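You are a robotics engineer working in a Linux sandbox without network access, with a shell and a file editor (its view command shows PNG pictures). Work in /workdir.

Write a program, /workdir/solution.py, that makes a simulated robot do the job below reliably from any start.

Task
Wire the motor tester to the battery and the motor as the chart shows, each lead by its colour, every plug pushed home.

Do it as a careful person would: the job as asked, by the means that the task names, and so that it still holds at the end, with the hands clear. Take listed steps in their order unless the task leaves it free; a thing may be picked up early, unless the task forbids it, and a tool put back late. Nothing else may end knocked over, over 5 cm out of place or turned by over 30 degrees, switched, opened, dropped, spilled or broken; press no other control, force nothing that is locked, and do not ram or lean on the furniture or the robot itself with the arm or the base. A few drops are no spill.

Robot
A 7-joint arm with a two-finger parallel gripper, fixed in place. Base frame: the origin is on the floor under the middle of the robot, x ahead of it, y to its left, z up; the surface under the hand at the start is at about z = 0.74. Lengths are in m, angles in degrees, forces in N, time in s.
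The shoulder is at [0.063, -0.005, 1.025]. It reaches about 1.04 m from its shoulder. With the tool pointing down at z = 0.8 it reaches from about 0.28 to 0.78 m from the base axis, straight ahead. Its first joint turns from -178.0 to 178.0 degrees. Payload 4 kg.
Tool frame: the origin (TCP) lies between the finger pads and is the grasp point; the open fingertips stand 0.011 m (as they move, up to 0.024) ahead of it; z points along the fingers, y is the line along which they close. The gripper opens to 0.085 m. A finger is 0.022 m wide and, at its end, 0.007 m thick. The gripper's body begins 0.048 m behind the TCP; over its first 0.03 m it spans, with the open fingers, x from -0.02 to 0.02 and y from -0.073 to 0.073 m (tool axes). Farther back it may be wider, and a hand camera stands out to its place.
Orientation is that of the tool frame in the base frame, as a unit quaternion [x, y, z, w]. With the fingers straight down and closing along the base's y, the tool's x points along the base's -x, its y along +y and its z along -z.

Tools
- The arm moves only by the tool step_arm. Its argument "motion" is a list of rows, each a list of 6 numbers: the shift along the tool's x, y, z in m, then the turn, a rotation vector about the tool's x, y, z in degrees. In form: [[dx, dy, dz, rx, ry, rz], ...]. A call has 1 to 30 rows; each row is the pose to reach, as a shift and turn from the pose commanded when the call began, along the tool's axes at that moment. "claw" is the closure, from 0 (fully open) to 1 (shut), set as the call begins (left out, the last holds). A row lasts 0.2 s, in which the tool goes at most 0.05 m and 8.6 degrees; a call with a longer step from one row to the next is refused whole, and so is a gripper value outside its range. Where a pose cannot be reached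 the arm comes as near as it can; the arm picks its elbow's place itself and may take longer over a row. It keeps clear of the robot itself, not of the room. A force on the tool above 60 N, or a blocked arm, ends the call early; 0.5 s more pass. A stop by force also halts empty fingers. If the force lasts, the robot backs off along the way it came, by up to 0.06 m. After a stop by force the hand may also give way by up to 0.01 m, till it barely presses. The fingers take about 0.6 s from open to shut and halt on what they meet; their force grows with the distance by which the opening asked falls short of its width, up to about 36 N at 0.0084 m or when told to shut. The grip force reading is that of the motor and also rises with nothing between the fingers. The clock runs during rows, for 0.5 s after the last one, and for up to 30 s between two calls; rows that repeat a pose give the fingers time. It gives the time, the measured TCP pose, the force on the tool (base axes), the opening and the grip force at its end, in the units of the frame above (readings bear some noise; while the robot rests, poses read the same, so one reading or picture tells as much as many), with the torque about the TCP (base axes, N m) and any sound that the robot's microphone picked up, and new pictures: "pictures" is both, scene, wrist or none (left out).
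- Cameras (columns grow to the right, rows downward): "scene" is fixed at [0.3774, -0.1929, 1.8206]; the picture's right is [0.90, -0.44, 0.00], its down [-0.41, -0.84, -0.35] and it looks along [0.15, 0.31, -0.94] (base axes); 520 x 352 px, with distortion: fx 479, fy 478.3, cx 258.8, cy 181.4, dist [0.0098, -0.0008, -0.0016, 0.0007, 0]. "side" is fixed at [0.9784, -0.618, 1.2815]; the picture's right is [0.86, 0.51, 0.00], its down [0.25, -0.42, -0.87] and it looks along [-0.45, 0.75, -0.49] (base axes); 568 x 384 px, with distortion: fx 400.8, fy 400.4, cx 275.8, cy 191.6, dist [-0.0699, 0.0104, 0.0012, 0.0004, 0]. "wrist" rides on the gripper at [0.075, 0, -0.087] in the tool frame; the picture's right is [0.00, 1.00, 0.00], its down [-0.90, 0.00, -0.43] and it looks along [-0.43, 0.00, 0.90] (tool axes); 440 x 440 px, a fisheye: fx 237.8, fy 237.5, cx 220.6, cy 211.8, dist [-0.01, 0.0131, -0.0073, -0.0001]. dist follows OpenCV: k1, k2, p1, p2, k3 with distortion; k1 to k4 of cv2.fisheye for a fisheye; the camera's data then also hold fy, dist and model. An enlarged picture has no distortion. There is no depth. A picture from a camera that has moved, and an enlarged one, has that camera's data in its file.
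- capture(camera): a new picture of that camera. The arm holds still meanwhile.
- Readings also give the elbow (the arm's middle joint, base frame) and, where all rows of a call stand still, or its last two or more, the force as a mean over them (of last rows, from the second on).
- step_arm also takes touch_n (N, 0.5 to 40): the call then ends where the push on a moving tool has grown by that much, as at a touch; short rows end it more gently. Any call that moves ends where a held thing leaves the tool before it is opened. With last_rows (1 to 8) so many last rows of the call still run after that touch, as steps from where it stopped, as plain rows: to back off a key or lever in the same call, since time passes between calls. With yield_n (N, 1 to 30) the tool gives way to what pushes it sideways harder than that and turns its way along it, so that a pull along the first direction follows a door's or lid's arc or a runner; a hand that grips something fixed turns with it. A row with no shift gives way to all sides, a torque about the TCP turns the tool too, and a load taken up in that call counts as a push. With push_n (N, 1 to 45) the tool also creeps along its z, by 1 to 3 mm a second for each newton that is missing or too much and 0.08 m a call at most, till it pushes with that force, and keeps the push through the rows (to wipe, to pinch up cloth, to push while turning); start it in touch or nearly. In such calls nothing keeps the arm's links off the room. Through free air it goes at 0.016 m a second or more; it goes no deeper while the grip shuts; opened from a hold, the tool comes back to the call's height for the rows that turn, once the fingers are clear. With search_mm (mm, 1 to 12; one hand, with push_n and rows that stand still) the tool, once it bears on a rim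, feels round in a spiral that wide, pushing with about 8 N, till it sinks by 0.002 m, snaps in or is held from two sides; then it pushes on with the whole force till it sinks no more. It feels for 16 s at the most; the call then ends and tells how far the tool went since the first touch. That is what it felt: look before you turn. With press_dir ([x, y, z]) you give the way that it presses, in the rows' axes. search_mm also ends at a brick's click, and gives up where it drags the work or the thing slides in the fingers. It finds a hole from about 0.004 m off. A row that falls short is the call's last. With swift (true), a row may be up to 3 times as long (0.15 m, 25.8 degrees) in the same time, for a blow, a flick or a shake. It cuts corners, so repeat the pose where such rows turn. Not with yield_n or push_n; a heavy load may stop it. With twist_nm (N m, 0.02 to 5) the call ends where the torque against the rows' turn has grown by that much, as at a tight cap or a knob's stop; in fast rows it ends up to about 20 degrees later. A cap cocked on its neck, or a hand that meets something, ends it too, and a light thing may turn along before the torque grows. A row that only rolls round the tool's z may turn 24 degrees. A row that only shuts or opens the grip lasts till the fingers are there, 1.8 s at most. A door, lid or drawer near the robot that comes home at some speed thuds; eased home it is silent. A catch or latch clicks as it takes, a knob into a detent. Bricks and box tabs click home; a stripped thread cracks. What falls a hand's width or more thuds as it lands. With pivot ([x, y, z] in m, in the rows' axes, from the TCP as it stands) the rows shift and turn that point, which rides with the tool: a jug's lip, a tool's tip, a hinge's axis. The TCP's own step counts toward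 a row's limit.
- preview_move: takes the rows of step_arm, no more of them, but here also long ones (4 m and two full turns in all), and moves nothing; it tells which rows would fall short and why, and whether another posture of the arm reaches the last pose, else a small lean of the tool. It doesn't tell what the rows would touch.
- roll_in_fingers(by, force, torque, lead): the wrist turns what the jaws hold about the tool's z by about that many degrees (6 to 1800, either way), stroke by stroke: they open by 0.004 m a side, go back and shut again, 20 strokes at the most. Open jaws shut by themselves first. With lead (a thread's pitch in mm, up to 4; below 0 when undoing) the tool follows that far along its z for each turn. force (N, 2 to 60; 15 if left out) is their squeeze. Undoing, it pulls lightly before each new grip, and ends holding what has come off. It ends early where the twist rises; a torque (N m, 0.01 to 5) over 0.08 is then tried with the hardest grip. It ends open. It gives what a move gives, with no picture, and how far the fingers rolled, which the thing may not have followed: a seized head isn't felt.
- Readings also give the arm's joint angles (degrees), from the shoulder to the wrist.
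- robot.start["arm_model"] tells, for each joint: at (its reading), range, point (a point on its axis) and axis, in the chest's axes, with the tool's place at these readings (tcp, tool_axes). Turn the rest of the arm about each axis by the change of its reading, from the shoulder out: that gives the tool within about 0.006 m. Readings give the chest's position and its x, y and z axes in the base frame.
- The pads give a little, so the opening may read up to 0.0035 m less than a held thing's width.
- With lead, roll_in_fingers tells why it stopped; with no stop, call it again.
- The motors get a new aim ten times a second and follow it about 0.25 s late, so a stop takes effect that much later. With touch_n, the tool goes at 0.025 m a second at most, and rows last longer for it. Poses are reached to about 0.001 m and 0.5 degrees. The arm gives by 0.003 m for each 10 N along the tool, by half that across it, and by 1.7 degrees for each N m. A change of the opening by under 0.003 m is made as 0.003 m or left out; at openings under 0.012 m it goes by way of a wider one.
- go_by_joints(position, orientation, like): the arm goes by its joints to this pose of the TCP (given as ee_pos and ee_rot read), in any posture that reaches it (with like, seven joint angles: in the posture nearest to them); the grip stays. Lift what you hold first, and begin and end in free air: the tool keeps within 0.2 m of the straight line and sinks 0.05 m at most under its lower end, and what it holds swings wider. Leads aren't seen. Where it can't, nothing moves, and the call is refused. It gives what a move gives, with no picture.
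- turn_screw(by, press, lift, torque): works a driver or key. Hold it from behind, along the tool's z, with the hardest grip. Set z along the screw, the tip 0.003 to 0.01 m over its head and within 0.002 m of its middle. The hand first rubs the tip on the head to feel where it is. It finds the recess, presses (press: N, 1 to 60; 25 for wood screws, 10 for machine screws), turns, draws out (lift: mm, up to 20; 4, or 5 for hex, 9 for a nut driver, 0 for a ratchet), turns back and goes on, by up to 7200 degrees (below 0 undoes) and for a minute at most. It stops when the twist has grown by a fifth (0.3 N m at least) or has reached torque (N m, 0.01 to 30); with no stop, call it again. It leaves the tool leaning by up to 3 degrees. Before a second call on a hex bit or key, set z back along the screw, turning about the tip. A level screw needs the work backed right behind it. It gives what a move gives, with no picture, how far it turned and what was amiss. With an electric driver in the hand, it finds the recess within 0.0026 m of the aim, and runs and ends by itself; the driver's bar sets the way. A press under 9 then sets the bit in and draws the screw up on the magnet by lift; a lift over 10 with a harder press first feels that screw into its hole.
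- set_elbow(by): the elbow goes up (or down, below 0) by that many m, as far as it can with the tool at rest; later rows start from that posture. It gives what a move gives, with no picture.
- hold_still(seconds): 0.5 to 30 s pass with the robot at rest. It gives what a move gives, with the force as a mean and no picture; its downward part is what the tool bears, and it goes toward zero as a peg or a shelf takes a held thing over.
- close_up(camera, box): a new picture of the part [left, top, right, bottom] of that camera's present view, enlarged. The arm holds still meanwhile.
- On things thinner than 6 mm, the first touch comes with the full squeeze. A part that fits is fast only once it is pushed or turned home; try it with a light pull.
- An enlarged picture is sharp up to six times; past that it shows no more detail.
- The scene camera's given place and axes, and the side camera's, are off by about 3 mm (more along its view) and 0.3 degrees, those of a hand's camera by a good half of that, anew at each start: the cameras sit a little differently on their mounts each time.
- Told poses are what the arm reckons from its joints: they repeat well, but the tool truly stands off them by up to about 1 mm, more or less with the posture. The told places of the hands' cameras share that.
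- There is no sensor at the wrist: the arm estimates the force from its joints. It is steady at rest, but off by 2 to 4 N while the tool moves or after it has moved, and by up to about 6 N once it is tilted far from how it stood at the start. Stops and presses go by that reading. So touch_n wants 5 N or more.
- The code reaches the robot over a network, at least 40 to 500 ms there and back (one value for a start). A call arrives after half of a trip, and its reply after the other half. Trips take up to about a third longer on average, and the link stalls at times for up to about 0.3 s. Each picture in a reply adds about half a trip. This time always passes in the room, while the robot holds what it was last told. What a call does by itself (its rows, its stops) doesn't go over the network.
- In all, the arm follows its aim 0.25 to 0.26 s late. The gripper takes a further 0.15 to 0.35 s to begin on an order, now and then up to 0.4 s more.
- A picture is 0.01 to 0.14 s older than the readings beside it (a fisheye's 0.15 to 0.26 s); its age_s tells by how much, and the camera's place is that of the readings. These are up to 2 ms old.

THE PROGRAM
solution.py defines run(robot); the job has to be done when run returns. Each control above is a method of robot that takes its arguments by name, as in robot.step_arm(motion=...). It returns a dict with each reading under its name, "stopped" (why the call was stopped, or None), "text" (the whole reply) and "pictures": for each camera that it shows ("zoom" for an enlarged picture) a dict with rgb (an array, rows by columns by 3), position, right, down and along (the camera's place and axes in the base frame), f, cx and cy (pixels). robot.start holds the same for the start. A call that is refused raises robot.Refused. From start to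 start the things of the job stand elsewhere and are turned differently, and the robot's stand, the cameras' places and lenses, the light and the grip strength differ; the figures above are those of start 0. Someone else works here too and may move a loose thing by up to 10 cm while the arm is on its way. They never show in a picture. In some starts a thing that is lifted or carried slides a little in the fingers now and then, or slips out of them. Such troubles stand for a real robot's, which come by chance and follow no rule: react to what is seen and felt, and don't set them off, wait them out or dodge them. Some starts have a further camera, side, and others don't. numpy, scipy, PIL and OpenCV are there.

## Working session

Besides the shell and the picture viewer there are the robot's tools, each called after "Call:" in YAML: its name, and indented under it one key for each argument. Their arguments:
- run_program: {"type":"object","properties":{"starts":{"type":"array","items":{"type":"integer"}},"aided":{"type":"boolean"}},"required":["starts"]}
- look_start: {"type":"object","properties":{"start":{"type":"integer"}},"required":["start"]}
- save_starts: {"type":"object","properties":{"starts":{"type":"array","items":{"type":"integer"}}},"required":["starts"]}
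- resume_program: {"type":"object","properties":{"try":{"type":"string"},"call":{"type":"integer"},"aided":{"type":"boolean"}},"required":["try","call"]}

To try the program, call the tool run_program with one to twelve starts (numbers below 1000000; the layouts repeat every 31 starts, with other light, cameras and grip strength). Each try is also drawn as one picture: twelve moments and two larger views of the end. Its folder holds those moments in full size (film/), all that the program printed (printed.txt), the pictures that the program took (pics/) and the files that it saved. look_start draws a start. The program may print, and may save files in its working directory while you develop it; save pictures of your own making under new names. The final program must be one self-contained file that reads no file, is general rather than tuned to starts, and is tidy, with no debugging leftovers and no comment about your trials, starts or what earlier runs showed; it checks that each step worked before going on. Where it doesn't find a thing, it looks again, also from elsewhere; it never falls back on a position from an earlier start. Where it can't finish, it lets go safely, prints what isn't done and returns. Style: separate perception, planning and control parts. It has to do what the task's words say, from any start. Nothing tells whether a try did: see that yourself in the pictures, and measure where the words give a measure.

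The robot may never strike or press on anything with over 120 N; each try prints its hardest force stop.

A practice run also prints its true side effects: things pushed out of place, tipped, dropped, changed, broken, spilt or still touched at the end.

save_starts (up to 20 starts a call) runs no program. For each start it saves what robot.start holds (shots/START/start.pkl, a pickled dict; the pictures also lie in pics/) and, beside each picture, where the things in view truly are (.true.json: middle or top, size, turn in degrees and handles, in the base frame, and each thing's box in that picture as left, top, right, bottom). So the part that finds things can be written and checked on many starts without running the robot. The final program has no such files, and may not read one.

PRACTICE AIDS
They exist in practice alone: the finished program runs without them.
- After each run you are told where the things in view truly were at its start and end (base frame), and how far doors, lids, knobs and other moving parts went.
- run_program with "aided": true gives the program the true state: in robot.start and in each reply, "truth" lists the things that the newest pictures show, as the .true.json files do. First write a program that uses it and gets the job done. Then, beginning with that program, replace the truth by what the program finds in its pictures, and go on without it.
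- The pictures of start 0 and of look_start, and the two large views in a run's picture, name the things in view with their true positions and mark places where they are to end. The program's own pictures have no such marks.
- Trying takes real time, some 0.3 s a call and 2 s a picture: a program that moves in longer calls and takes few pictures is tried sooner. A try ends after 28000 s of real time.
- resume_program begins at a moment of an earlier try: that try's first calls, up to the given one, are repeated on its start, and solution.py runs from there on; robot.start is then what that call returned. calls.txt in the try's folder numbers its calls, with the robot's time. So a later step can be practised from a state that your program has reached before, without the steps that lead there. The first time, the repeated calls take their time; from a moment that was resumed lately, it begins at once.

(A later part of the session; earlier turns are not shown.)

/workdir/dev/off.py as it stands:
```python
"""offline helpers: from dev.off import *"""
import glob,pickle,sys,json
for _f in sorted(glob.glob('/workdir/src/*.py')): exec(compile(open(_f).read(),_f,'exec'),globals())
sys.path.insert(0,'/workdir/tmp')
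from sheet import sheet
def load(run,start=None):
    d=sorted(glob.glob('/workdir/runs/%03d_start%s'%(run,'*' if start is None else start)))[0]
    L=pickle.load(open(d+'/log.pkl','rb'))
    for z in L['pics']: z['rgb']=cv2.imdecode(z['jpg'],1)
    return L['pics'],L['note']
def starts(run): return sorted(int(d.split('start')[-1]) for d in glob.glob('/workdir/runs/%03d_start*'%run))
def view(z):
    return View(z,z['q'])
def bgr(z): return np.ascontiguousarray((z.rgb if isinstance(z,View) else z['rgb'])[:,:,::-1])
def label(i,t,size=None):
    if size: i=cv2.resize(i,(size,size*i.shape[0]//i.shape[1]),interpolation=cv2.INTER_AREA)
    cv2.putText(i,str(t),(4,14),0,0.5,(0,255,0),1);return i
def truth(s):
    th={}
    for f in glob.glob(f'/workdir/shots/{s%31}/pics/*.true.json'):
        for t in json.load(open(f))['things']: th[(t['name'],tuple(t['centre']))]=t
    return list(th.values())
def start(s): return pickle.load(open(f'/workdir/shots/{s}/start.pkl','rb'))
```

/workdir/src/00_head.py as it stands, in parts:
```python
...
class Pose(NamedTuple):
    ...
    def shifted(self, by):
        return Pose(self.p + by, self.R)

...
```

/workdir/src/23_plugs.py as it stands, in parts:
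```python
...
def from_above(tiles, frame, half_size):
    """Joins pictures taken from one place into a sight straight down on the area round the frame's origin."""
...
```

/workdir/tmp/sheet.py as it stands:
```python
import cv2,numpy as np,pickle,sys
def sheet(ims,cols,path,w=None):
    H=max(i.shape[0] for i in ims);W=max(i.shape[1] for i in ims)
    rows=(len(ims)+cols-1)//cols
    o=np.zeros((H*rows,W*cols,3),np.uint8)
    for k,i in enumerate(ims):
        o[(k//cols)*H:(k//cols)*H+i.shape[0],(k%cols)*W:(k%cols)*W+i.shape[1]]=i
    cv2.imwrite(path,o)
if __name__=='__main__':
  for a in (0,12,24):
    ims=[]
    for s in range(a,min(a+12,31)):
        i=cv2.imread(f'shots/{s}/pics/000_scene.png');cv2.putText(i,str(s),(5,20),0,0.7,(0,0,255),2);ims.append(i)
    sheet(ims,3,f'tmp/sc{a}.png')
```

Call:
run_program:
  starts: [31,32,33,34,35,36,37,38,39,40,41,16]

```text
start 31: the program ran to its end; ended at 138 s after 80 calls; force stops 0; side effects: none; picture: runs/017_start31/film.png
truly, at the start (base frame, m): black lead middle [0.402, 0.378, 0.743]; black plug middle [0.297, 0.506, 0.746], turned 66.0 degrees; black plug middle [0.506, 0.25, 0.746], turned 142.0 degrees; red lead middle [0.311, 0.317, 0.743]; red plug middle [0.2, 0.451, 0.746], turned -143.0 degrees; red plug middle [0.426, 0.185, 0.746], turned 46.0 degrees; blue lead middle [0.682, 0.088, 0.743]; blue plug middle [0.55, 0.166, 0.746], turned -128.0 degrees; blue plug middle [0.812, 0.009, 0.746], turned 64.0 degrees; yellow lead middle [0.629, 0.018, 0.743]; yellow plug middle [0.515, 0.119, 0.746], turned -133.0 degrees; yellow plug middle [0.744, -0.084, 0.746], turned -131.0 degrees; orange lead middle [0.769, -0.009, 0.743]; orange plug middle [0.676, 0.113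, 0.746], turned -109.0 degrees; orange plug middle [0.861, -0.131, 0.746], turned -148.0 degrees; wiring chart middle [0.734, 0.379, 0.873], turned -40.0 degrees
truly, at the end (base frame, m): black lead middle [0.402, 0.378, 0.743]; black plug middle [0.297, 0.506, 0.746], turned 66.0 degrees; black plug middle [0.506, 0.25, 0.746], turned 142.0 degrees; red lead middle [0.311, 0.317, 0.743]; red plug middle [0.2, 0.451, 0.746], turned -143.0 degrees; red plug middle [0.426, 0.185, 0.746], turned 46.0 degrees; blue lead middle [0.682, 0.088, 0.743]; blue plug middle [0.55, 0.166, 0.746], turned -128.0 degrees; blue plug middle [0.812, 0.009, 0.746], turned 64.0 degrees; yellow lead middle [0.629, 0.018, 0.743]; yellow plug middle [0.515, 0.119, 0.746], turned -133.0 degrees; yellow plug middle [0.744, -0.084, 0.746], turned -131.0 degrees; orange lead middle [0.769, -0.009, 0.743]; orange plug middle [0.676, 0.113, 0.746], turned -109.0 degrees; orange plug middle [0.861, -0.131, 0.746], turned -148.0 degrees
seated 0 cpu 4

start 32: the program ran to its end; ended at 137 s after 96 calls; force stops 0; side effects: none; picture: runs/017_start32/film.png
truly, at the start (base frame, m): black lead middle [0.262, 0.449, 0.743]; black plug middle [0.147, 0.568, 0.746], turned 71.0 degrees; black plug middle [0.376, 0.33, 0.746], turned 147.0 degrees; red lead middle [0.2, 0.314, 0.743]; red plug middle [0.079, 0.44, 0.746], turned -138.0 degrees; red plug middle [0.325, 0.191, 0.746], turned 49.0 degrees; blue lead middle [0.597, 0.13, 0.746]; blue plug middle [0.497, 0.245, 0.746], turned -133.0 degrees; blue plug middle [0.704, 0.022, 0.746], turned 48.0 degrees; yellow lead middle [0.547, 0.188, 0.744]; yellow plug middle [0.426, 0.281, 0.746], turned -112.0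 degrees; yellow plug middle [0.669, 0.098, 0.746], turned 4.0 degrees; orange lead middle [0.416, 0.198, 0.743]; orange plug middle [0.276, 0.258, 0.746], turned 66.0 degrees; orange plug middle [0.555, 0.134, 0.746], turned -118.0 degrees
truly, at the end (base frame, m): black lead middle [0.262, 0.449, 0.743]; black plug middle [0.147, 0.568, 0.746], turned 71.0 degrees; black plug middle [0.376, 0.33, 0.746], turned 147.0 degrees; red lead middle [0.2, 0.314, 0.743]; red plug middle [0.079, 0.44, 0.746], turned -138.0 degrees; red plug middle [0.325, 0.191, 0.746], turned 49.0 degrees; blue lead middle [0.597, 0.13, 0.746]; blue plug middle [0.497, 0.245, 0.746], turned -133.0 degrees; blue plug middle [0.704, 0.022, 0.746], turned 48.0 degrees; yellow lead middle [0.547, 0.188, 0.744]; yellow plug middle [0.426, 0.281, 0.746], turned -112.0 degrees; yellow plug middle [0.669, 0.098, 0.746], turned 4.0 degrees; orange lead middle [0.416, 0.198, 0.743]; orange plug middle [0.276, 0.258, 0.746], turned 66.0 degrees; orange plug middle [0.555, 0.134, 0.746], turned -118.0 degrees
seated 0 cpu 5

start 33: the program ran to its end; ended at 140 s after 98 calls; force stops 0; side effects: none; picture: runs/017_start33/film.png
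truly, at the start (base frame, m): black lead middle [0.29, 0.532, 0.743]; black plug middle [0.204, 0.673, 0.746], turned 58.0 degrees; black plug middle [0.376, 0.392, 0.746], turned 135.0 degrees; red lead middle [0.258, 0.319, 0.743]; red plug middle [0.146, 0.453, 0.746], turned -142.0 degrees; red plug middle [0.374, 0.187, 0.746], turned 46.0 degrees; blue lead middle [0.654, 0.195, 0.743]; blue plug middle [0.53, 0.285, 0.746], turned -127.0 degrees; blue plug middle [0.781, 0.109, 0.746], turned 55.0 degrees; yellow lead middle [0.406, 0.186, 0.743]; yellow plug middle [0.307, 0.303, 0.746], turned -140.0 degrees; yellow plug middle [0.505, 0.07, 0.746], turned -138.0 degrees; orange lead middle [0.369, 0.137, 0.743]; orange plug middle [0.257, 0.241, 0.746], turned 46.0 degrees; orange plug middle [0.478, 0.029, 0.746], turned -138.0 degrees
truly, at the end (base frame, m): black lead middle [0.29, 0.532, 0.743]; black plug middle [0.204, 0.673, 0.746], turned 58.0 degrees; black plug middle [0.376, 0.392, 0.746], turned 135.0 degrees; red lead middle [0.258, 0.319, 0.743]; red plug middle [0.146, 0.453, 0.746], turned -142.0 degrees; red plug middle [0.374, 0.187, 0.746], turned 46.0 degrees; blue lead middle [0.654, 0.195, 0.743]; blue plug middle [0.53, 0.285, 0.746], turned -127.0 degrees; blue plug middle [0.781, 0.109, 0.746], turned 55.0 degrees; yellow lead middle [0.406, 0.186, 0.743]; yellow plug middle [0.307, 0.303, 0.746], turned -140.0 degrees; yellow plug middle [0.505, 0.07, 0.746], turned -138.0 degrees; orange lead middle [0.369, 0.137, 0.743]; orange plug middle [0.257, 0.241, 0.746], turned 46.0 degrees; orange plug middle [0.478, 0.029, 0.746], turned -138.0 degrees
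seated 0 cpu 5

start 34: the program ran to its end; ended at 150 s after 95 calls; force stops 0; side effects: none; picture: runs/017_start34/film.png
truly, at the start (base frame, m): black lead middle [0.32, 0.588, 0.743]; black plug middle [0.418, 0.454, 0.746], turned -163.0 degrees; red lead middle [0.211, 0.433, 0.743]; red plug middle [0.115, 0.579, 0.746], turned -149.0 degrees; red plug middle [0.312, 0.29, 0.746], turned 39.0 degrees; blue lead middle [0.475, 0.176, 0.743]; blue plug middle [0.395, 0.307, 0.746], turned -149.0 degrees; blue plug middle [0.559, 0.048, 0.746], turned 33.0 degrees; yellow lead middle [0.69, 0.17, 0.743]; yellow plug middle [0.591, 0.286, 0.746], turned -140.0 degrees; yellow plug middle [0.79, 0.054, 0.746], turned -139.0 degrees; orange lead middle [0.486, 0.095, 0.743]; orange plug middle [0.397, 0.221, 0.746], turned 108.0 degrees; orange plug middle [0.597, -0.01, 0.746], turned 84.0 degrees
truly, at the end (base frame, m): black lead middle [0.32, 0.588, 0.743]; black plug middle [0.244, 0.734, 0.746], turned 48.0 degrees; black plug middle [0.418, 0.454, 0.746], turned -163.0 degrees; red lead middle [0.211, 0.433, 0.743]; red plug middle [0.115, 0.579, 0.746], turned -149.0 degrees; red plug middle [0.312, 0.29, 0.746], turned 39.0 degrees; blue lead middle [0.475, 0.176, 0.743]; blue plug middle [0.395, 0.307, 0.746], turned -149.0 degrees; blue plug middle [0.559, 0.048, 0.746], turned 33.0 degrees; yellow lead middle [0.69, 0.17, 0.743]; yellow plug middle [0.591, 0.286, 0.746], turned -140.0 degrees; yellow plug middle [0.79, 0.054, 0.746], turned -139.0 degrees; orange lead middle [0.486, 0.095, 0.743]; orange plug middle [0.397, 0.221, 0.746], turned 108.0 degrees; orange plug middle [0.597, -0.01, 0.746], turned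 84.0 degrees
seated 0 cpu 5

start 35: the program ran to its end; ended at 130 s after 86 calls; force stops 0; side effects: none; picture: runs/017_start35/film.png
truly, at the start (base frame, m): black lead middle [0.431, 0.499, 0.743]; black plug middle [0.323, 0.624, 0.746], turned 68.0 degrees; black plug middle [0.538, 0.374, 0.746], turned 144.0 degrees; red lead middle [0.347, 0.369, 0.743]; red plug middle [0.23, 0.499, 0.746], turned -140.0 degrees; red plug middle [0.468, 0.242, 0.746], turned 48.0 degrees; blue lead middle [0.705, 0.133, 0.743]; blue plug middle [0.597, 0.241, 0.746], turned -136.0 degrees; blue plug middle [0.817, 0.029, 0.746], turned 47.0 degrees; yellow lead middle [0.695, 0.1, 0.743]; yellow plug middle [0.588, 0.209, 0.746], turned -136.0 degrees; yellow plug middle [0.803, -0.008, 0.746], turned -135.0 degrees; orange lead middle [0.584, 0.089, 0.743]; orange plug middle [0.452, 0.167, 0.746], turned 59.0 degrees; orange plug middle [0.713, 0.007, 0.746], turned -125.0 degrees
truly, at the end (base frame, m): black lead middle [0.431, 0.499, 0.743]; black plug middle [0.323, 0.624, 0.746], turned 68.0 degrees; black plug middle [0.538, 0.374, 0.746], turned 144.0 degrees; red lead middle [0.347, 0.369, 0.743]; red plug middle [0.23, 0.499, 0.746], turned -140.0 degrees; red plug middle [0.468, 0.242, 0.746], turned 48.0 degrees; blue lead middle [0.705, 0.133, 0.743]; blue plug middle [0.597, 0.241, 0.746], turned -136.0 degrees; blue plug middle [0.817, 0.029, 0.746], turned 47.0 degrees; yellow lead middle [0.695, 0.1, 0.743]; yellow plug middle [0.588, 0.209, 0.746], turned -136.0 degrees; yellow plug middle [0.803, -0.008, 0.746], turned -135.0 degrees; orange lead middle [0.584, 0.089, 0.743]; orange plug middle [0.452,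 0.167, 0.746], turned 59.0 degrees; orange plug middle [0.713, 0.007, 0.746], turned -125.0 degrees
seated 0 cpu 5

start 36: the program ran to its end; ended at 163 s after 122 calls; force stops 0; side effects: none; picture: runs/017_start36/film.png
truly, at the start (base frame, m): black lead middle [0.361, 0.642, 0.763]; black plug middle [0.284, 0.788, 0.746], turned -144.0 degrees; black plug middle [0.432, 0.493, 0.746], turned -141.0 degrees; red lead middle [0.303, 0.57, 0.743]; red plug middle [0.21, 0.718, 0.746], turned -150.0 degrees; red plug middle [0.4, 0.425, 0.746], turned 38.0 degrees; blue lead middle [0.645, 0.281, 0.743]; blue plug middle [0.542, 0.394, 0.746], turned -138.0 degrees; blue plug middle [0.752, 0.171, 0.746], turned 44.0 degrees; yellow lead middle [0.46, 0.228, 0.743]; yellow plug middle [0.349, 0.333, 0.746], turned -150.0 degrees; yellow plug middle [0.562, 0.113, 0.746], turned 73.0 degrees; orange lead middle [0.499, 0.145, 0.743]; orange plug middle [0.405, 0.266, 0.746], turned 45.0 degrees; orange plug middle [0.589, 0.022, 0.746], turned -147.0 degrees
truly, at the end (base frame, m): black lead middle [0.361, 0.642, 0.763]; black plug middle [0.284, 0.788, 0.746], turned -144.0 degrees; black plug middle [0.432, 0.493, 0.746], turned -141.0 degrees; red lead middle [0.303, 0.57, 0.743]; red plug middle [0.21, 0.718, 0.746], turned -150.0 degrees; red plug middle [0.4, 0.425, 0.746], turned 38.0 degrees; blue lead middle [0.645, 0.281, 0.743]; blue plug middle [0.542, 0.394, 0.746], turned -138.0 degrees; blue plug middle [0.752, 0.171, 0.746], turned 44.0 degrees; yellow lead middle [0.46, 0.228, 0.743]; yellow plug middle [0.349, 0.333, 0.746], turned -150.0 degrees; yellow plug middle [0.562, 0.113, 0.746], turned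 73.0 degrees; orange lead middle [0.499, 0.145, 0.743]; orange plug middle [0.405, 0.266, 0.746], turned 45.0 degrees; orange plug middle [0.589, 0.022, 0.746], turned -147.0 degrees
seated 0 cpu 7

start 37: the program ran to its end; ended at 140 s after 80 calls; force stops 0; side effects: none; picture: runs/017_start37/film.png
truly, at the start (base frame, m): black lead middle [0.465, 0.445, 0.743]; black plug middle [0.33, 0.539, 0.746], turned 110.0 degrees; black plug middle [0.6, 0.35, 0.746], turned -149.0 degrees; red lead middle [0.295, 0.419, 0.743]; red plug middle [0.148, 0.514, 0.746], turned -125.0 degrees; red plug middle [0.445, 0.329, 0.746], turned 63.0 degrees; blue lead middle [0.714, 0.159, 0.743]; blue plug middle [0.596, 0.256, 0.746], turned -128.0 degrees; blue plug middle [0.836, 0.067, 0.746], turned 53.0 degrees; yellow lead middle [0.608, 0.25, 0.75]; yellow plug middle [0.485, 0.341, 0.746], turned 48.0 degrees; yellow plug middle [0.73, 0.159, 0.746], turned -126.0 degrees; orange lead middle [0.573, 0.259, 0.743]; orange plug middle [0.513, 0.4, 0.746], turned 24.0 degrees; orange plug middle [0.626, 0.115, 0.746], turned -163.0 degrees
truly, at the end (base frame, m): black lead middle [0.465, 0.445, 0.743]; black plug middle [0.33, 0.539, 0.746], turned 110.0 degrees; black plug middle [0.6, 0.35, 0.746], turned -149.0 degrees; red lead middle [0.295, 0.419, 0.743]; red plug middle [0.148, 0.514, 0.746], turned -125.0 degrees; red plug middle [0.445, 0.329, 0.746], turned 63.0 degrees; blue lead middle [0.714, 0.159, 0.743]; blue plug middle [0.596, 0.256, 0.746], turned -128.0 degrees; blue plug middle [0.836, 0.067, 0.746], turned 53.0 degrees; yellow lead middle [0.608, 0.25, 0.75]; yellow plug middle [0.485, 0.341, 0.746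], turned 48.0 degrees; yellow plug middle [0.73, 0.159, 0.746], turned -126.0 degrees; orange lead middle [0.573, 0.259, 0.743]; orange plug middle [0.513, 0.4, 0.746], turned 24.0 degrees; orange plug middle [0.626, 0.115, 0.746], turned -163.0 degrees
seated 0 cpu 5

start 38: the program ran to its end; ended at 151 s after 80 calls; force stops 0; side effects: none; picture: runs/017_start38/film.png
truly, at the start (base frame, m): black lead middle [0.38, 0.421, 0.743]; black plug middle [0.284, 0.555, 0.746], turned 63.0 degrees; black plug middle [0.476, 0.287, 0.746], turned 139.0 degrees; red lead middle [0.319, 0.347, 0.743]; red plug middle [0.208, 0.483, 0.746], turned -143.0 degrees; red plug middle [0.433, 0.215, 0.746], turned 45.0 degrees; blue lead middle [0.743, 0.109, 0.743]; blue plug middle [0.609, 0.182, 0.746], turned -171.0 degrees; blue plug middle [0.881, 0.042, 0.746], turned 69.0 degrees; yellow lead middle [0.741, 0.086, 0.744]; yellow plug middle [0.654, 0.212, 0.746], turned 29.0 degrees; yellow plug middle [0.828, -0.04, 0.746], turned -149.0 degrees; orange lead middle [0.553, 0.025, 0.743]; orange plug middle [0.423, 0.105, 0.746], turned 58.0 degrees; orange plug middle [0.68, -0.06, 0.746], turned -127.0 degrees
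truly, at the end (base frame, m): black lead middle [0.38, 0.421, 0.743]; black plug middle [0.284, 0.555, 0.746], turned 63.0 degrees; black plug middle [0.476, 0.287, 0.746], turned 139.0 degrees; red lead middle [0.319, 0.347, 0.743]; red plug middle [0.208, 0.483, 0.746], turned -143.0 degrees; red plug middle [0.433, 0.215, 0.746], turned 45.0 degrees; blue lead middle [0.743, 0.109, 0.743]; blue plug middle [0.609, 0.182, 0.746], turned -171.0 degrees; blue plug middle [0.881, 0.042, 0.746], turned 69.0 degrees; yellow lead middle [0.741, 0.086, 0.744]; yellow plug middle [0.654, 0.212, 0.746], turned 29.0 degrees; yellow plug middle [0.828, -0.04, 0.746], turned -149.0 degrees; orange lead middle [0.553, 0.025, 0.743]; orange plug middle [0.423, 0.105, 0.746], turned 58.0 degrees; orange plug middle [0.68, -0.06, 0.746], turned -127.0 degrees
seated 0 cpu 5

start 39: the program ran to its end; ended at 148 s after 86 calls; force stops 0; side effects: none; picture: runs/017_start39/film.png
truly, at the start (base frame, m): black lead middle [0.479, 0.179, 0.743]; black plug middle [0.495, 0.343, 0.746], turned 157.0 degrees; black plug middle [0.464, 0.015, 0.746], turned 155.0 degrees; red lead middle [0.505, 0.101, 0.743]; red plug middle [0.503, 0.276, 0.746], turned 176.0 degrees; red plug middle [0.512, -0.074, 0.746], turned 7.0 degrees; blue lead middle [0.444, -0.327, 0.743]; blue plug middle [0.44, -0.174, 0.746], turned -179.0 degrees; blue plug middle [0.454, -0.48, 0.746], turned 3.0 degrees; yellow lead middle [0.517, -0.303, 0.744]; yellow plug middle [0.484, -0.154, 0.746], turned 18.0 degrees; yellow plug middle [0.558, -0.451, 0.746], turned 162.0 degrees; orange lead middle [0.389, -0.218, 0.743]; orange plug middle [0.426, -0.069, 0.746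], turned -15.0 degrees; orange plug middle [0.348, -0.365, 0.746], turned 161.0 degrees; wiring chart middle [0.759, -0.19, 0.873], turned -99.0 degrees
truly, at the end (base frame, m): black lead middle [0.479, 0.179, 0.743]; black plug middle [0.495, 0.343, 0.746], turned 157.0 degrees; black plug middle [0.464, 0.015, 0.746], turned 155.0 degrees; red lead middle [0.505, 0.101, 0.743]; red plug middle [0.503, 0.276, 0.746], turned 176.0 degrees; red plug middle [0.512, -0.074, 0.746], turned 7.0 degrees; blue lead middle [0.444, -0.327, 0.743]; blue plug middle [0.44, -0.174, 0.746], turned -179.0 degrees; blue plug middle [0.454, -0.48, 0.746], turned 3.0 degrees; yellow lead middle [0.517, -0.303, 0.744]; yellow plug middle [0.484, -0.154, 0.746], turned 18.0 degrees; yellow plug middle [0.558, -0.451, 0.746], turned 162.0 degrees; orange lead middle [0.389, -0.218, 0.743]; orange plug middle [0.426, -0.069, 0.746], turned -15.0 degrees; orange plug middle [0.348, -0.365, 0.746], turned 161.0 degrees
seated 0 cpu 5

start 40: the program ran to its end; ended at 141 s after 80 calls; force stops 0; side effects: none; picture: runs/017_start40/film.png
truly, at the start (base frame, m): black lead middle [0.372, 0.519, 0.743]; black plug middle [0.247, 0.626, 0.746], turned 77.0 degrees; black plug middle [0.498, 0.412, 0.746], turned 153.0 degrees; red lead middle [0.354, 0.435, 0.743]; red plug middle [0.204, 0.526, 0.746], turned -124.0 degrees; red plug middle [0.506, 0.348, 0.746], turned 65.0 degrees; blue lead middle [0.717, 0.218, 0.743]; blue plug middle [0.61, 0.328, 0.746], turned -142.0 degrees; blue plug middle [0.827, 0.112, 0.746], turned 54.0 degrees; yellow lead middle [0.606, 0.239, 0.743]; yellow plug middle [0.469, 0.307, 0.746], turned -102.0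 degrees; yellow plug middle [0.737, 0.163, 0.746], turned 43.0 degrees; orange lead middle [0.582, 0.086, 0.743]; orange plug middle [0.446, 0.157, 0.746], turned 62.0 degrees; orange plug middle [0.715, 0.012, 0.746], turned -122.0 degrees
truly, at the end (base frame, m): black lead middle [0.372, 0.519, 0.743]; black plug middle [0.247, 0.626, 0.746], turned 77.0 degrees; black plug middle [0.498, 0.412, 0.746], turned 153.0 degrees; red lead middle [0.354, 0.435, 0.743]; red plug middle [0.204, 0.526, 0.746], turned -124.0 degrees; red plug middle [0.506, 0.348, 0.746], turned 65.0 degrees; blue lead middle [0.717, 0.218, 0.743]; blue plug middle [0.61, 0.328, 0.746], turned -142.0 degrees; blue plug middle [0.827, 0.112, 0.746], turned 54.0 degrees; yellow lead middle [0.606, 0.239, 0.743]; yellow plug middle [0.469, 0.307, 0.746], turned -102.0 degrees; yellow plug middle [0.737, 0.163, 0.746], turned 43.0 degrees; orange lead middle [0.582, 0.086, 0.743]; orange plug middle [0.446, 0.157, 0.746], turned 62.0 degrees; orange plug middle [0.715, 0.012, 0.746], turned -122.0 degrees
seated 0 cpu 5

start 41: the program ran to its end; ended at 136 s after 95 calls; force stops 0; side effects: none; picture: runs/017_start41/film.png
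truly, at the start (base frame, m): black lead middle [0.288, 0.513, 0.743]; black plug middle [0.208, 0.657, 0.746], turned 58.0 degrees; black plug middle [0.367, 0.368, 0.746], turned 140.0 degrees; red lead middle [0.243, 0.578, 0.744]; red plug middle [0.127, 0.71, 0.746], turned -156.0 degrees; red plug middle [0.362, 0.45, 0.746], turned -158.0 degrees; blue lead middle [0.63, 0.181, 0.743]; blue plug middle [0.514, 0.28, 0.746], turned -129.0 degrees; blue plug middle [0.75, 0.085, 0.746], turned 50.0 degrees; yellow lead middle [0.419, 0.126, 0.743]; yellow plug middle [0.339, 0.256, 0.746], turned -149.0 degrees; yellow plug middle [0.5, -0.004, 0.746], turned -146.0 degrees; orange lead middle [0.549, 0.059, 0.743]; orange plug middle [0.429, 0.154, 0.746], turned 51.0 degrees; orange plug middle [0.666, -0.039, 0.746], turned -133.0 degrees
truly, at the end (base frame, m): black lead middle [0.288, 0.513, 0.743]; black plug middle [0.208, 0.657, 0.746], turned 58.0 degrees; black plug middle [0.367, 0.368, 0.746], turned 140.0 degrees; red lead middle [0.243, 0.578, 0.744]; red plug middle [0.127, 0.71, 0.746], turned -156.0 degrees; red plug middle [0.362, 0.45, 0.746], turned -158.0 degrees; blue lead middle [0.63, 0.181, 0.743]; blue plug middle [0.514, 0.28, 0.746], turned -129.0 degrees; blue plug middle [0.75, 0.085, 0.746], turned 50.0 degrees; yellow lead middle [0.419, 0.126, 0.743]; yellow plug middle [0.339, 0.256, 0.746], turned -149.0 degrees; yellow plug middle [0.5, -0.004, 0.746], turned -146.0 degrees; orange lead middle [0.549, 0.059, 0.743]; orange plug middle [0.429, 0.154, 0.746], turned 51.0 degrees; orange plug middle [0.666, -0.039, 0.746], turned -133.0 degrees
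seated 0 cpu 6

start 16: the program ran to its end; ended at 224 s after 123 calls; force stops 0; side effects: none; picture: runs/017_start16/film.png
truly, at the start (base frame, m): black lead middle [0.322, 0.578, 0.744]; black plug middle [0.18, 0.658, 0.746], turned -119.0 degrees; black plug middle [0.445, 0.477, 0.746], turned 35.0 degrees; red lead middle [0.329, 0.545, 0.743]; red plug middle [0.232, 0.691, 0.746], turned -149.0 degrees; red plug middle [0.433, 0.404, 0.746], turned -171.0 degrees; blue lead middle [0.634, 0.257, 0.743]; blue plug middle [0.522, 0.362, 0.746], turned -134.0 degrees; blue plug middle [0.749, 0.156, 0.746], turned 48.0 degrees; yellow lead middle [0.456, 0.208, 0.743]; yellow plug middle [0.341, 0.308, 0.746], turned -132.0 degrees; yellow plug middle [0.572, 0.108, 0.746], turned -130.0 degrees; orange lead middle [0.606, 0.16, 0.743]; orange plug middle [0.478, 0.243, 0.746], turned 56.0 degrees; orange plug middle [0.732, 0.072, 0.746], turned -128.0 degrees
truly, at the end (base frame, m): black lead middle [0.322, 0.578, 0.744]; black plug middle [0.18, 0.658, 0.746], turned -119.0 degrees; black plug middle [0.445, 0.477, 0.746], turned 35.0 degrees; red lead middle [0.329, 0.545, 0.743]; red plug middle [0.232, 0.691, 0.746], turned -149.0 degrees; red plug middle [0.433, 0.404, 0.746], turned -171.0 degrees; blue lead middle [0.634, 0.257, 0.743]; blue plug middle [0.522, 0.362, 0.746], turned -134.0 degrees; blue plug middle [0.749, 0.156, 0.746], turned 48.0 degrees; yellow lead middle [0.456, 0.208, 0.743]; yellow plug middle [0.341, 0.308, 0.746], turned -132.0 degrees; yellow plug middle [0.572, 0.108, 0.746], turned -130.0 degrees; orange lead middle [0.606, 0.16, 0.743]; orange plug middle [0.478, 0.243,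 0.746], turned 56.0 degrees; orange plug middle [0.732, 0.072, 0.746], turned -128.0 degrees
seated 0 cpu 8
```

Call:
run_program:
  starts: [43,50,25,26,27,28,60,30]

```text
start 43: the program ran to its end; ended at 167 s after 80 calls; force stops 0; side effects: none; picture: runs/018_start43/film.png
truly, at the start (base frame, m): black lead middle [0.348, 0.548, 0.743]; black plug middle [0.251, 0.681, 0.746], turned 43.0 degrees; black plug middle [0.434, 0.408, 0.746], turned 6.0 degrees; red lead middle [0.394, 0.476, 0.744]; red plug middle [0.245, 0.567, 0.746], turned 61.0 degrees; red plug middle [0.545, 0.387, 0.746], turned -129.0 degrees; blue lead middle [0.497, 0.18, 0.743]; blue plug middle [0.405, 0.301, 0.746], turned -130.0 degrees; blue plug middle [0.591, 0.061, 0.746], turned 64.0 degrees; yellow lead middle [0.747, 0.196, 0.743]; yellow plug middle [0.624, 0.286, 0.746], turned -127.0 degrees; yellow plug middle [0.871, 0.106, 0.746], turned -126.0 degrees; orange lead middle [0.563, 0.148, 0.745]; orange plug middle [0.423, 0.199, 0.746], turned -8.0 degrees; orange plug middle [0.671, 0.047, 0.746], turned 52.0 degrees
truly, at the end (base frame, m): black lead middle [0.348, 0.548, 0.743]; black plug middle [0.251, 0.681, 0.746], turned 43.0 degrees; black plug middle [0.434, 0.408, 0.746], turned 6.0 degrees; red lead middle [0.394, 0.476, 0.744]; red plug middle [0.245, 0.567, 0.746], turned 61.0 degrees; red plug middle [0.545, 0.387, 0.746], turned -129.0 degrees; blue lead middle [0.497, 0.18, 0.743]; blue plug middle [0.405, 0.301, 0.746], turned -130.0 degrees; blue plug middle [0.591, 0.061, 0.746], turned 64.0 degrees; yellow lead middle [0.747, 0.196, 0.743]; yellow plug middle [0.624, 0.286, 0.746], turned -127.0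 degrees; yellow plug middle [0.871, 0.106, 0.746], turned -126.0 degrees; orange lead middle [0.563, 0.148, 0.745]; orange plug middle [0.423, 0.199, 0.746], turned -8.0 degrees; orange plug middle [0.671, 0.047, 0.746], turned 52.0 degrees
seated 0 cpu 4

start 50: the program ran to its end; ended at 128 s after 92 calls; force stops 0; side effects: none; picture: runs/018_start50/film.png
truly, at the start (base frame, m): black lead middle [0.301, 0.584, 0.743]; black plug middle [0.199, 0.714, 0.746], turned 65.0 degrees; black plug middle [0.403, 0.455, 0.746], turned 141.0 degrees; red lead middle [0.213, 0.431, 0.743]; red plug middle [0.127, 0.584, 0.746], turned -153.0 degrees; red plug middle [0.302, 0.281, 0.746], turned 35.0 degrees; blue lead middle [0.551, 0.254, 0.743]; blue plug middle [0.417, 0.329, 0.746], turned 65.0 degrees; blue plug middle [0.687, 0.184, 0.746], turned -32.0 degrees; yellow lead middle [0.644, 0.206, 0.743]; yellow plug middle [0.55, 0.327, 0.746], turned -142.0 degrees; yellow plug middle [0.738, 0.086, 0.746], turned -149.0 degrees; orange lead middle [0.538, 0.085, 0.743]; orange plug middle [0.404, 0.158, 0.746], turned 61.0 degrees; orange plug middle [0.67, 0.008, 0.746], turned -123.0 degrees
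truly, at the end (base frame, m): black lead middle [0.301, 0.584, 0.743]; black plug middle [0.199, 0.714, 0.746], turned 65.0 degrees; black plug middle [0.403, 0.455, 0.746], turned 141.0 degrees; red lead middle [0.213, 0.431, 0.743]; red plug middle [0.127, 0.584, 0.746], turned -153.0 degrees; red plug middle [0.302, 0.281, 0.746], turned 35.0 degrees; blue lead middle [0.551, 0.254, 0.743]; blue plug middle [0.417, 0.329, 0.746], turned 65.0 degrees; blue plug middle [0.687, 0.184, 0.746], turned -32.0 degrees; yellow lead middle [0.644, 0.206, 0.743]; yellow plug middle [0.55, 0.327, 0.746], turned -142.0 degrees; yellow plug middle [0.738, 0.086, 0.746], turned -149.0 degrees; orange lead middle [0.538, 0.085, 0.743]; orange plug middle [0.404, 0.158, 0.746], turned 61.0 degrees; orange plug middle [0.67, 0.008, 0.746], turned -123.0 degrees
seated 0 cpu 5

start 25: the program ran to its end; ended at 134 s after 86 calls; force stops 0; side effects: none; picture: runs/018_start25/film.png
truly, at the start (base frame, m): black lead middle [0.403, 0.351, 0.743]; black plug middle [0.264, 0.44, 0.746], turned 84.0 degrees; black plug middle [0.542, 0.262, 0.746], turned 160.0 degrees; red lead middle [0.34, 0.179, 0.743]; red plug middle [0.227, 0.313, 0.746], turned -142.0 degrees; red plug middle [0.456, 0.049, 0.746], turned 46.0 degrees; blue lead middle [0.706, 0.105, 0.743]; blue plug middle [0.598, 0.213, 0.746], turned 49.0 degrees; blue plug middle [0.817, -0.001, 0.746], turned 165.0 degrees; yellow lead middle [0.498, 0.002, 0.743]; yellow plug middle [0.421, 0.134, 0.746], turned -150.0 degrees; yellow plug middle [0.576, -0.13, 0.746], turned -147.0 degrees; orange lead middle [0.639, -0.019, 0.743]; orange plug middle [0.528, 0.087, 0.746],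 turned 46.0 degrees; orange plug middle [0.746, -0.127, 0.746], turned -138.0 degrees
truly, at the end (base frame, m): black lead middle [0.403, 0.351, 0.743]; black plug middle [0.264, 0.44, 0.746], turned 84.0 degrees; black plug middle [0.542, 0.262, 0.746], turned 160.0 degrees; red lead middle [0.34, 0.179, 0.743]; red plug middle [0.227, 0.313, 0.746], turned -142.0 degrees; red plug middle [0.456, 0.049, 0.746], turned 46.0 degrees; blue lead middle [0.706, 0.105, 0.743]; blue plug middle [0.598, 0.213, 0.746], turned 49.0 degrees; blue plug middle [0.817, -0.001, 0.746], turned 165.0 degrees; yellow lead middle [0.498, 0.002, 0.743]; yellow plug middle [0.421, 0.134, 0.746], turned -150.0 degrees; yellow plug middle [0.576, -0.13, 0.746], turned -147.0 degrees; orange lead middle [0.639, -0.019, 0.743]; orange plug middle [0.528, 0.087, 0.746], turned 46.0 degrees; orange plug middle [0.746, -0.127, 0.746], turned -138.0 degrees
seated 0 cpu 5

start 26: the program ran to its end; ended at 127 s after 81 calls; force stops 0; side effects: none; picture: runs/018_start26/film.png
truly, at the start (base frame, m): black lead middle [0.414, 0.536, 0.743]; black plug middle [0.3, 0.656, 0.746], turned 70.0 degrees; black plug middle [0.527, 0.416, 0.746], turned 146.0 degrees; red lead middle [0.338, 0.367, 0.743]; red plug middle [0.245, 0.515, 0.746], turned -150.0 degrees; red plug middle [0.435, 0.221, 0.746], turned 38.0 degrees; blue lead middle [0.755, 0.163, 0.743]; blue plug middle [0.626, 0.246, 0.746], turned -124.0 degrees; blue plug middle [0.886, 0.084, 0.746], turned 59.0 degrees; yellow lead middle [0.566, 0.191, 0.743]; yellow plug middle [0.459, 0.3, 0.746], turned -136.0 degrees; yellow plug middle [0.674, 0.083, 0.746], turned -135.0 degrees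; orange lead middle [0.621, 0.076, 0.743]; orange plug middle [0.509, 0.18, 0.746], turned 46.0 degrees; orange plug middle [0.73, -0.032, 0.746], turned -138.0 degrees
truly, at the end (base frame, m): black lead middle [0.414, 0.536, 0.743]; black plug middle [0.3, 0.656, 0.746], turned 70.0 degrees; black plug middle [0.527, 0.416, 0.746], turned 146.0 degrees; red lead middle [0.338, 0.367, 0.743]; red plug middle [0.245, 0.515, 0.746], turned -150.0 degrees; red plug middle [0.435, 0.221, 0.746], turned 38.0 degrees; blue lead middle [0.755, 0.163, 0.743]; blue plug middle [0.626, 0.246, 0.746], turned -124.0 degrees; blue plug middle [0.886, 0.084, 0.746], turned 59.0 degrees; yellow lead middle [0.566, 0.191, 0.743]; yellow plug middle [0.459, 0.3, 0.746], turned -136.0 degrees; yellow plug middle [0.674, 0.083, 0.746], turned -135.0 degrees; orange lead middle [0.621, 0.076, 0.743]; orange plug middle [0.509, 0.18, 0.746], turned 46.0 degrees; orange plug middle [0.73, -0.032, 0.746], turned -138.0 degrees
seated 0 cpu 4

start 27: the program ran to its end; ended at 116 s after 80 calls; force stops 0; side effects: none; picture: runs/018_start27/film.png
truly, at the start (base frame, m): black lead middle [0.465, 0.475, 0.743]; black plug middle [0.383, 0.616, 0.746], turned 37.0 degrees; black plug middle [0.57, 0.344, 0.746], turned -163.0 degrees; red lead middle [0.378, 0.312, 0.743]; red plug middle [0.279, 0.456, 0.746], turned -148.0 degrees; red plug middle [0.481, 0.171, 0.746], turned 45.0 degrees; blue lead middle [0.744, 0.199, 0.743]; blue plug middle [0.638, 0.31, 0.746], turned -137.0 degrees; blue plug middle [0.853, 0.093, 0.746], turned 45.0 degrees; yellow lead middle [0.595, 0.163, 0.743]; yellow plug middle [0.469, 0.249, 0.746], turned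 -125.0 degrees; yellow plug middle [0.722, 0.077, 0.746], turned -124.0 degrees; orange lead middle [0.511, 0.151, 0.747]; orange plug middle [0.374, 0.221, 0.746], turned 67.0 degrees; orange plug middle [0.642, 0.072, 0.746], turned 109.0 degrees
truly, at the end (base frame, m): black lead middle [0.465, 0.475, 0.743]; black plug middle [0.383, 0.616, 0.746], turned 37.0 degrees; black plug middle [0.57, 0.344, 0.746], turned -163.0 degrees; red lead middle [0.378, 0.312, 0.743]; red plug middle [0.279, 0.456, 0.746], turned -148.0 degrees; red plug middle [0.481, 0.171, 0.746], turned 45.0 degrees; blue lead middle [0.744, 0.199, 0.743]; blue plug middle [0.638, 0.31, 0.746], turned -137.0 degrees; blue plug middle [0.853, 0.093, 0.746], turned 45.0 degrees; yellow lead middle [0.595, 0.163, 0.743]; yellow plug middle [0.469, 0.249, 0.746], turned -125.0 degrees; yellow plug middle [0.722, 0.077, 0.746], turned -124.0 degrees; orange lead middle [0.511, 0.151, 0.747]; orange plug middle [0.374, 0.221, 0.746], turned 67.0 degrees; orange plug middle [0.642, 0.072, 0.746], turned 109.0 degrees
seated 0 cpu 4

start 28: the program ran to its end; ended at 137 s after 86 calls; force stops 0; side effects: none; picture: runs/018_start28/film.png
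truly, at the start (base frame, m): black lead middle [0.531, 0.069, 0.744]; black plug middle [0.557, 0.231, 0.746], turned 11.0 degrees; black plug middle [0.522, -0.097, 0.746], turned 154.0 degrees; red lead middle [0.482, 0.081, 0.743]; red plug middle [0.481, 0.256, 0.746], turned 178.0 degrees; red plug middle [0.489, -0.094, 0.746], turned 6.0 degrees; blue lead middle [0.498, -0.349, 0.743]; blue plug middle [0.505, -0.196, 0.746], turned 177.0 degrees; blue plug middle [0.497, -0.502, 0.746], turned -1.0 degrees; yellow lead middle [0.404, -0.247, 0.743]; yellow plug middle [0.393, -0.094, 0.746], turned -176.0 degrees; yellow plug middle [0.416, -0.4, 0.746], turned -174.0 degrees; orange lead middle [0.431, -0.317, 0.743]; orange plug middle [0.418, -0.164, 0.746], turned 4.0 degrees; orange plug middle [0.439, -0.47, 0.746], turned -180.0 degrees
truly, at the end (base frame, m): black lead middle [0.531, 0.069, 0.744]; black plug middle [0.557, 0.231, 0.746], turned 11.0 degrees; black plug middle [0.522, -0.097, 0.746], turned 154.0 degrees; red lead middle [0.482, 0.081, 0.743]; red plug middle [0.481, 0.256, 0.746], turned 178.0 degrees; red plug middle [0.489, -0.094, 0.746], turned 6.0 degrees; blue lead middle [0.498, -0.349, 0.743]; blue plug middle [0.505, -0.196, 0.746], turned 177.0 degrees; blue plug middle [0.497, -0.502, 0.746], turned -1.0 degrees; yellow lead middle [0.404, -0.247, 0.743]; yellow plug middle [0.393, -0.094, 0.746], turned -176.0 degrees; yellow plug middle [0.416, -0.4, 0.746], turned -174.0 degrees; orange lead middle [0.431, -0.317, 0.743]; orange plug middle [0.418, -0.164, 0.746], turned 4.0 degrees; orange plug middle [0.439, -0.47, 0.746], turned -180.0 degrees
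seated 0 cpu 4

start 60: the program ran to its end; ended at 145 s after 86 calls; force stops 0; side effects: none; picture: runs/018_start60/film.png
truly, at the start (base frame, m): black lead middle [0.532, 0.162, 0.757]; black plug middle [0.575, 0.316, 0.746], turned -122.0 degrees; black plug middle [0.495, -0.002, 0.746], turned 118.0 degrees; red lead middle [0.329, 0.069, 0.743]; red plug middle [0.343, 0.243, 0.746], turned 173.0 degrees; red plug middle [0.319, -0.106, 0.746], turned 1.0 degrees; blue lead middle [0.339, -0.146, 0.743]; blue plug middle [0.393, -0.002, 0.746], turned 159.0 degrees; blue plug middle [0.291, -0.291, 0.746], turned -19.0 degrees; yellow lead middle [0.466, -0.195, 0.743]; yellow plug middle [0.442, -0.044, 0.746], turned -172.0 degrees; yellow plug middle [0.491, -0.347, 0.746], turned -169.0 degrees; orange lead middle [0.411, -0.279, 0.743]; orange plug middle [0.434, -0.128, 0.746], turned -10.0 degrees; orange plug middle [0.383, -0.43, 0.746], turned 166.0 degrees
truly, at the end (base frame, m): black lead middle [0.532, 0.162, 0.757]; black plug middle [0.575, 0.316, 0.746], turned -122.0 degrees; black plug middle [0.495, -0.002, 0.746], turned 118.0 degrees; red lead middle [0.329, 0.069, 0.743]; red plug middle [0.343, 0.243, 0.746], turned 173.0 degrees; red plug middle [0.319, -0.106, 0.746], turned 1.0 degrees; blue lead middle [0.339, -0.146, 0.743]; blue plug middle [0.393, -0.002, 0.746], turned 159.0 degrees; blue plug middle [0.291, -0.291, 0.746], turned -19.0 degrees; yellow lead middle [0.466, -0.195, 0.743]; yellow plug middle [0.442, -0.044, 0.746], turned -172.0 degrees; yellow plug middle [0.491, -0.347, 0.746], turned -169.0 degrees; orange lead middle [0.411, -0.279, 0.743]; orange plug middle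 [0.434, -0.128, 0.746], turned -10.0 degrees; orange plug middle [0.383, -0.43, 0.746], turned 166.0 degrees
seated 0 cpu 4

start 30: the program ran to its end; ended at 140 s after 81 calls; force stops 0; side effects: none; picture: runs/018_start30/film.png
truly, at the start (base frame, m): black lead middle [0.292, 0.365, 0.743]; black plug middle [0.216, 0.511, 0.746], turned 54.0 degrees; black plug middle [0.368, 0.218, 0.746], turned 131.0 degrees; red lead middle [0.38, 0.416, 0.743]; red plug middle [0.306, 0.573, 0.746], turned 52.0 degrees; red plug middle [0.466, 0.262, 0.746], turned 78.0 degrees; blue lead middle [0.667, 0.071, 0.743]; blue plug middle [0.556, 0.176, 0.746], turned -134.0 degrees; blue plug middle [0.782, -0.03, 0.746], turned 48.0 degrees; yellow lead middle [0.477, 0.073, 0.743]; yellow plug middle [0.34, 0.14, 0.746], turned -116.0 degrees; yellow plug middle [0.615, 0.006, 0.746], turned 178.0 degrees; orange lead middle [0.562, 0.058, 0.743]; orange plug middle [0.447, 0.158, 0.746], turned 48.0 degrees; orange plug middle [0.674, -0.047, 0.746], turned -180.0 degrees
truly, at the end (base frame, m): black lead middle [0.292, 0.365, 0.743]; black plug middle [0.216, 0.511, 0.746], turned 54.0 degrees; black plug middle [0.368, 0.218, 0.746], turned 131.0 degrees; red lead middle [0.38, 0.416, 0.743]; red plug middle [0.306, 0.573, 0.746], turned 52.0 degrees; red plug middle [0.466, 0.262, 0.746], turned 78.0 degrees; blue lead middle [0.667, 0.071, 0.743]; blue plug middle [0.556, 0.176, 0.746], turned -134.0 degrees; blue plug middle [0.782, -0.03, 0.746], turned 48.0 degrees; yellow lead middle [0.477, 0.073, 0.743]; yellow plug middle [0.34, 0.14, 0.746], turned -116.0 degrees; yellow plug middle [0.615, 0.006, 0.746], turned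 178.0 degrees; orange lead middle [0.562, 0.058, 0.743]; orange plug middle [0.447, 0.158, 0.746], turned 48.0 degrees; orange plug middle [0.674, -0.047, 0.746], turned -180.0 degrees
seated 0 cpu 4
```

```bash
cd /workdir && cat >> dev/off.py <<'E'
def surveys():
    out={}
    for r in (16,17,18):
        for s in starts(r): out[s%31]=(r,s)
    return [out[k] for k in sorted(out)]
def overs(pics,note):
    "x -> (tiles, area)"
    fr=Pose(*note['frame']);out={}
    for l in note['ev']:
        if '] over' in l and l.endswith('True'):
            x,i=l.split()[2:4];out[float(x)]=([view(z) for z in pics[int(i):int(i)+4]],fr.shifted(fr.R@[float(x),-0.11,0]))
    return out
def img(s): return np.ascontiguousarray((np.clip(s.view.rgb*0.75,0,1)*255).astype(np.uint8)[:,:,::-1])
E
grep -h "wiring\|TROUBLE" runs/01[5678]*/ev.txt | grep -v "cable\|way\|finger\|plug\|carry" | awk '{print $2,$3}' | sort | uniq -c; grep -c False runs/01[678]*/ev.txt | grep -v ":0"; grep -c REFUSED runs/01[678]*/ev.txt | grep -v ":0"
cat > tmp/v4.py <<'E'
from dev.off import *
ims=[]
for r,s in surveys():
    pics,note=load(r,s);o=overs(pics,note)
    a=img(from_above(*o[-0.21],(0.3,0.24)));b=img(from_above(*o[0.17],(0.3,0.24)))
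    m=np.hstack([a[:,:int((0.3+0.19)/0.0007)],b[:,int((0.3-0.19)/0.0007):]])
    ims.append(label(m,s,490))
sheet(ims[:16],4,'tmp/a.png');sheet(ims[16:],4,'tmp/b.png')
E
python tmp/v4.py
```

```text
      1 "solution.py", line
      1 job.read_wiring(); job.arm.grip(20
     41 wiring rkrkbyobyo
runs/017_start32/ev.txt:3
runs/017_start33/ev.txt:3
runs/017_start34/ev.txt:3
```

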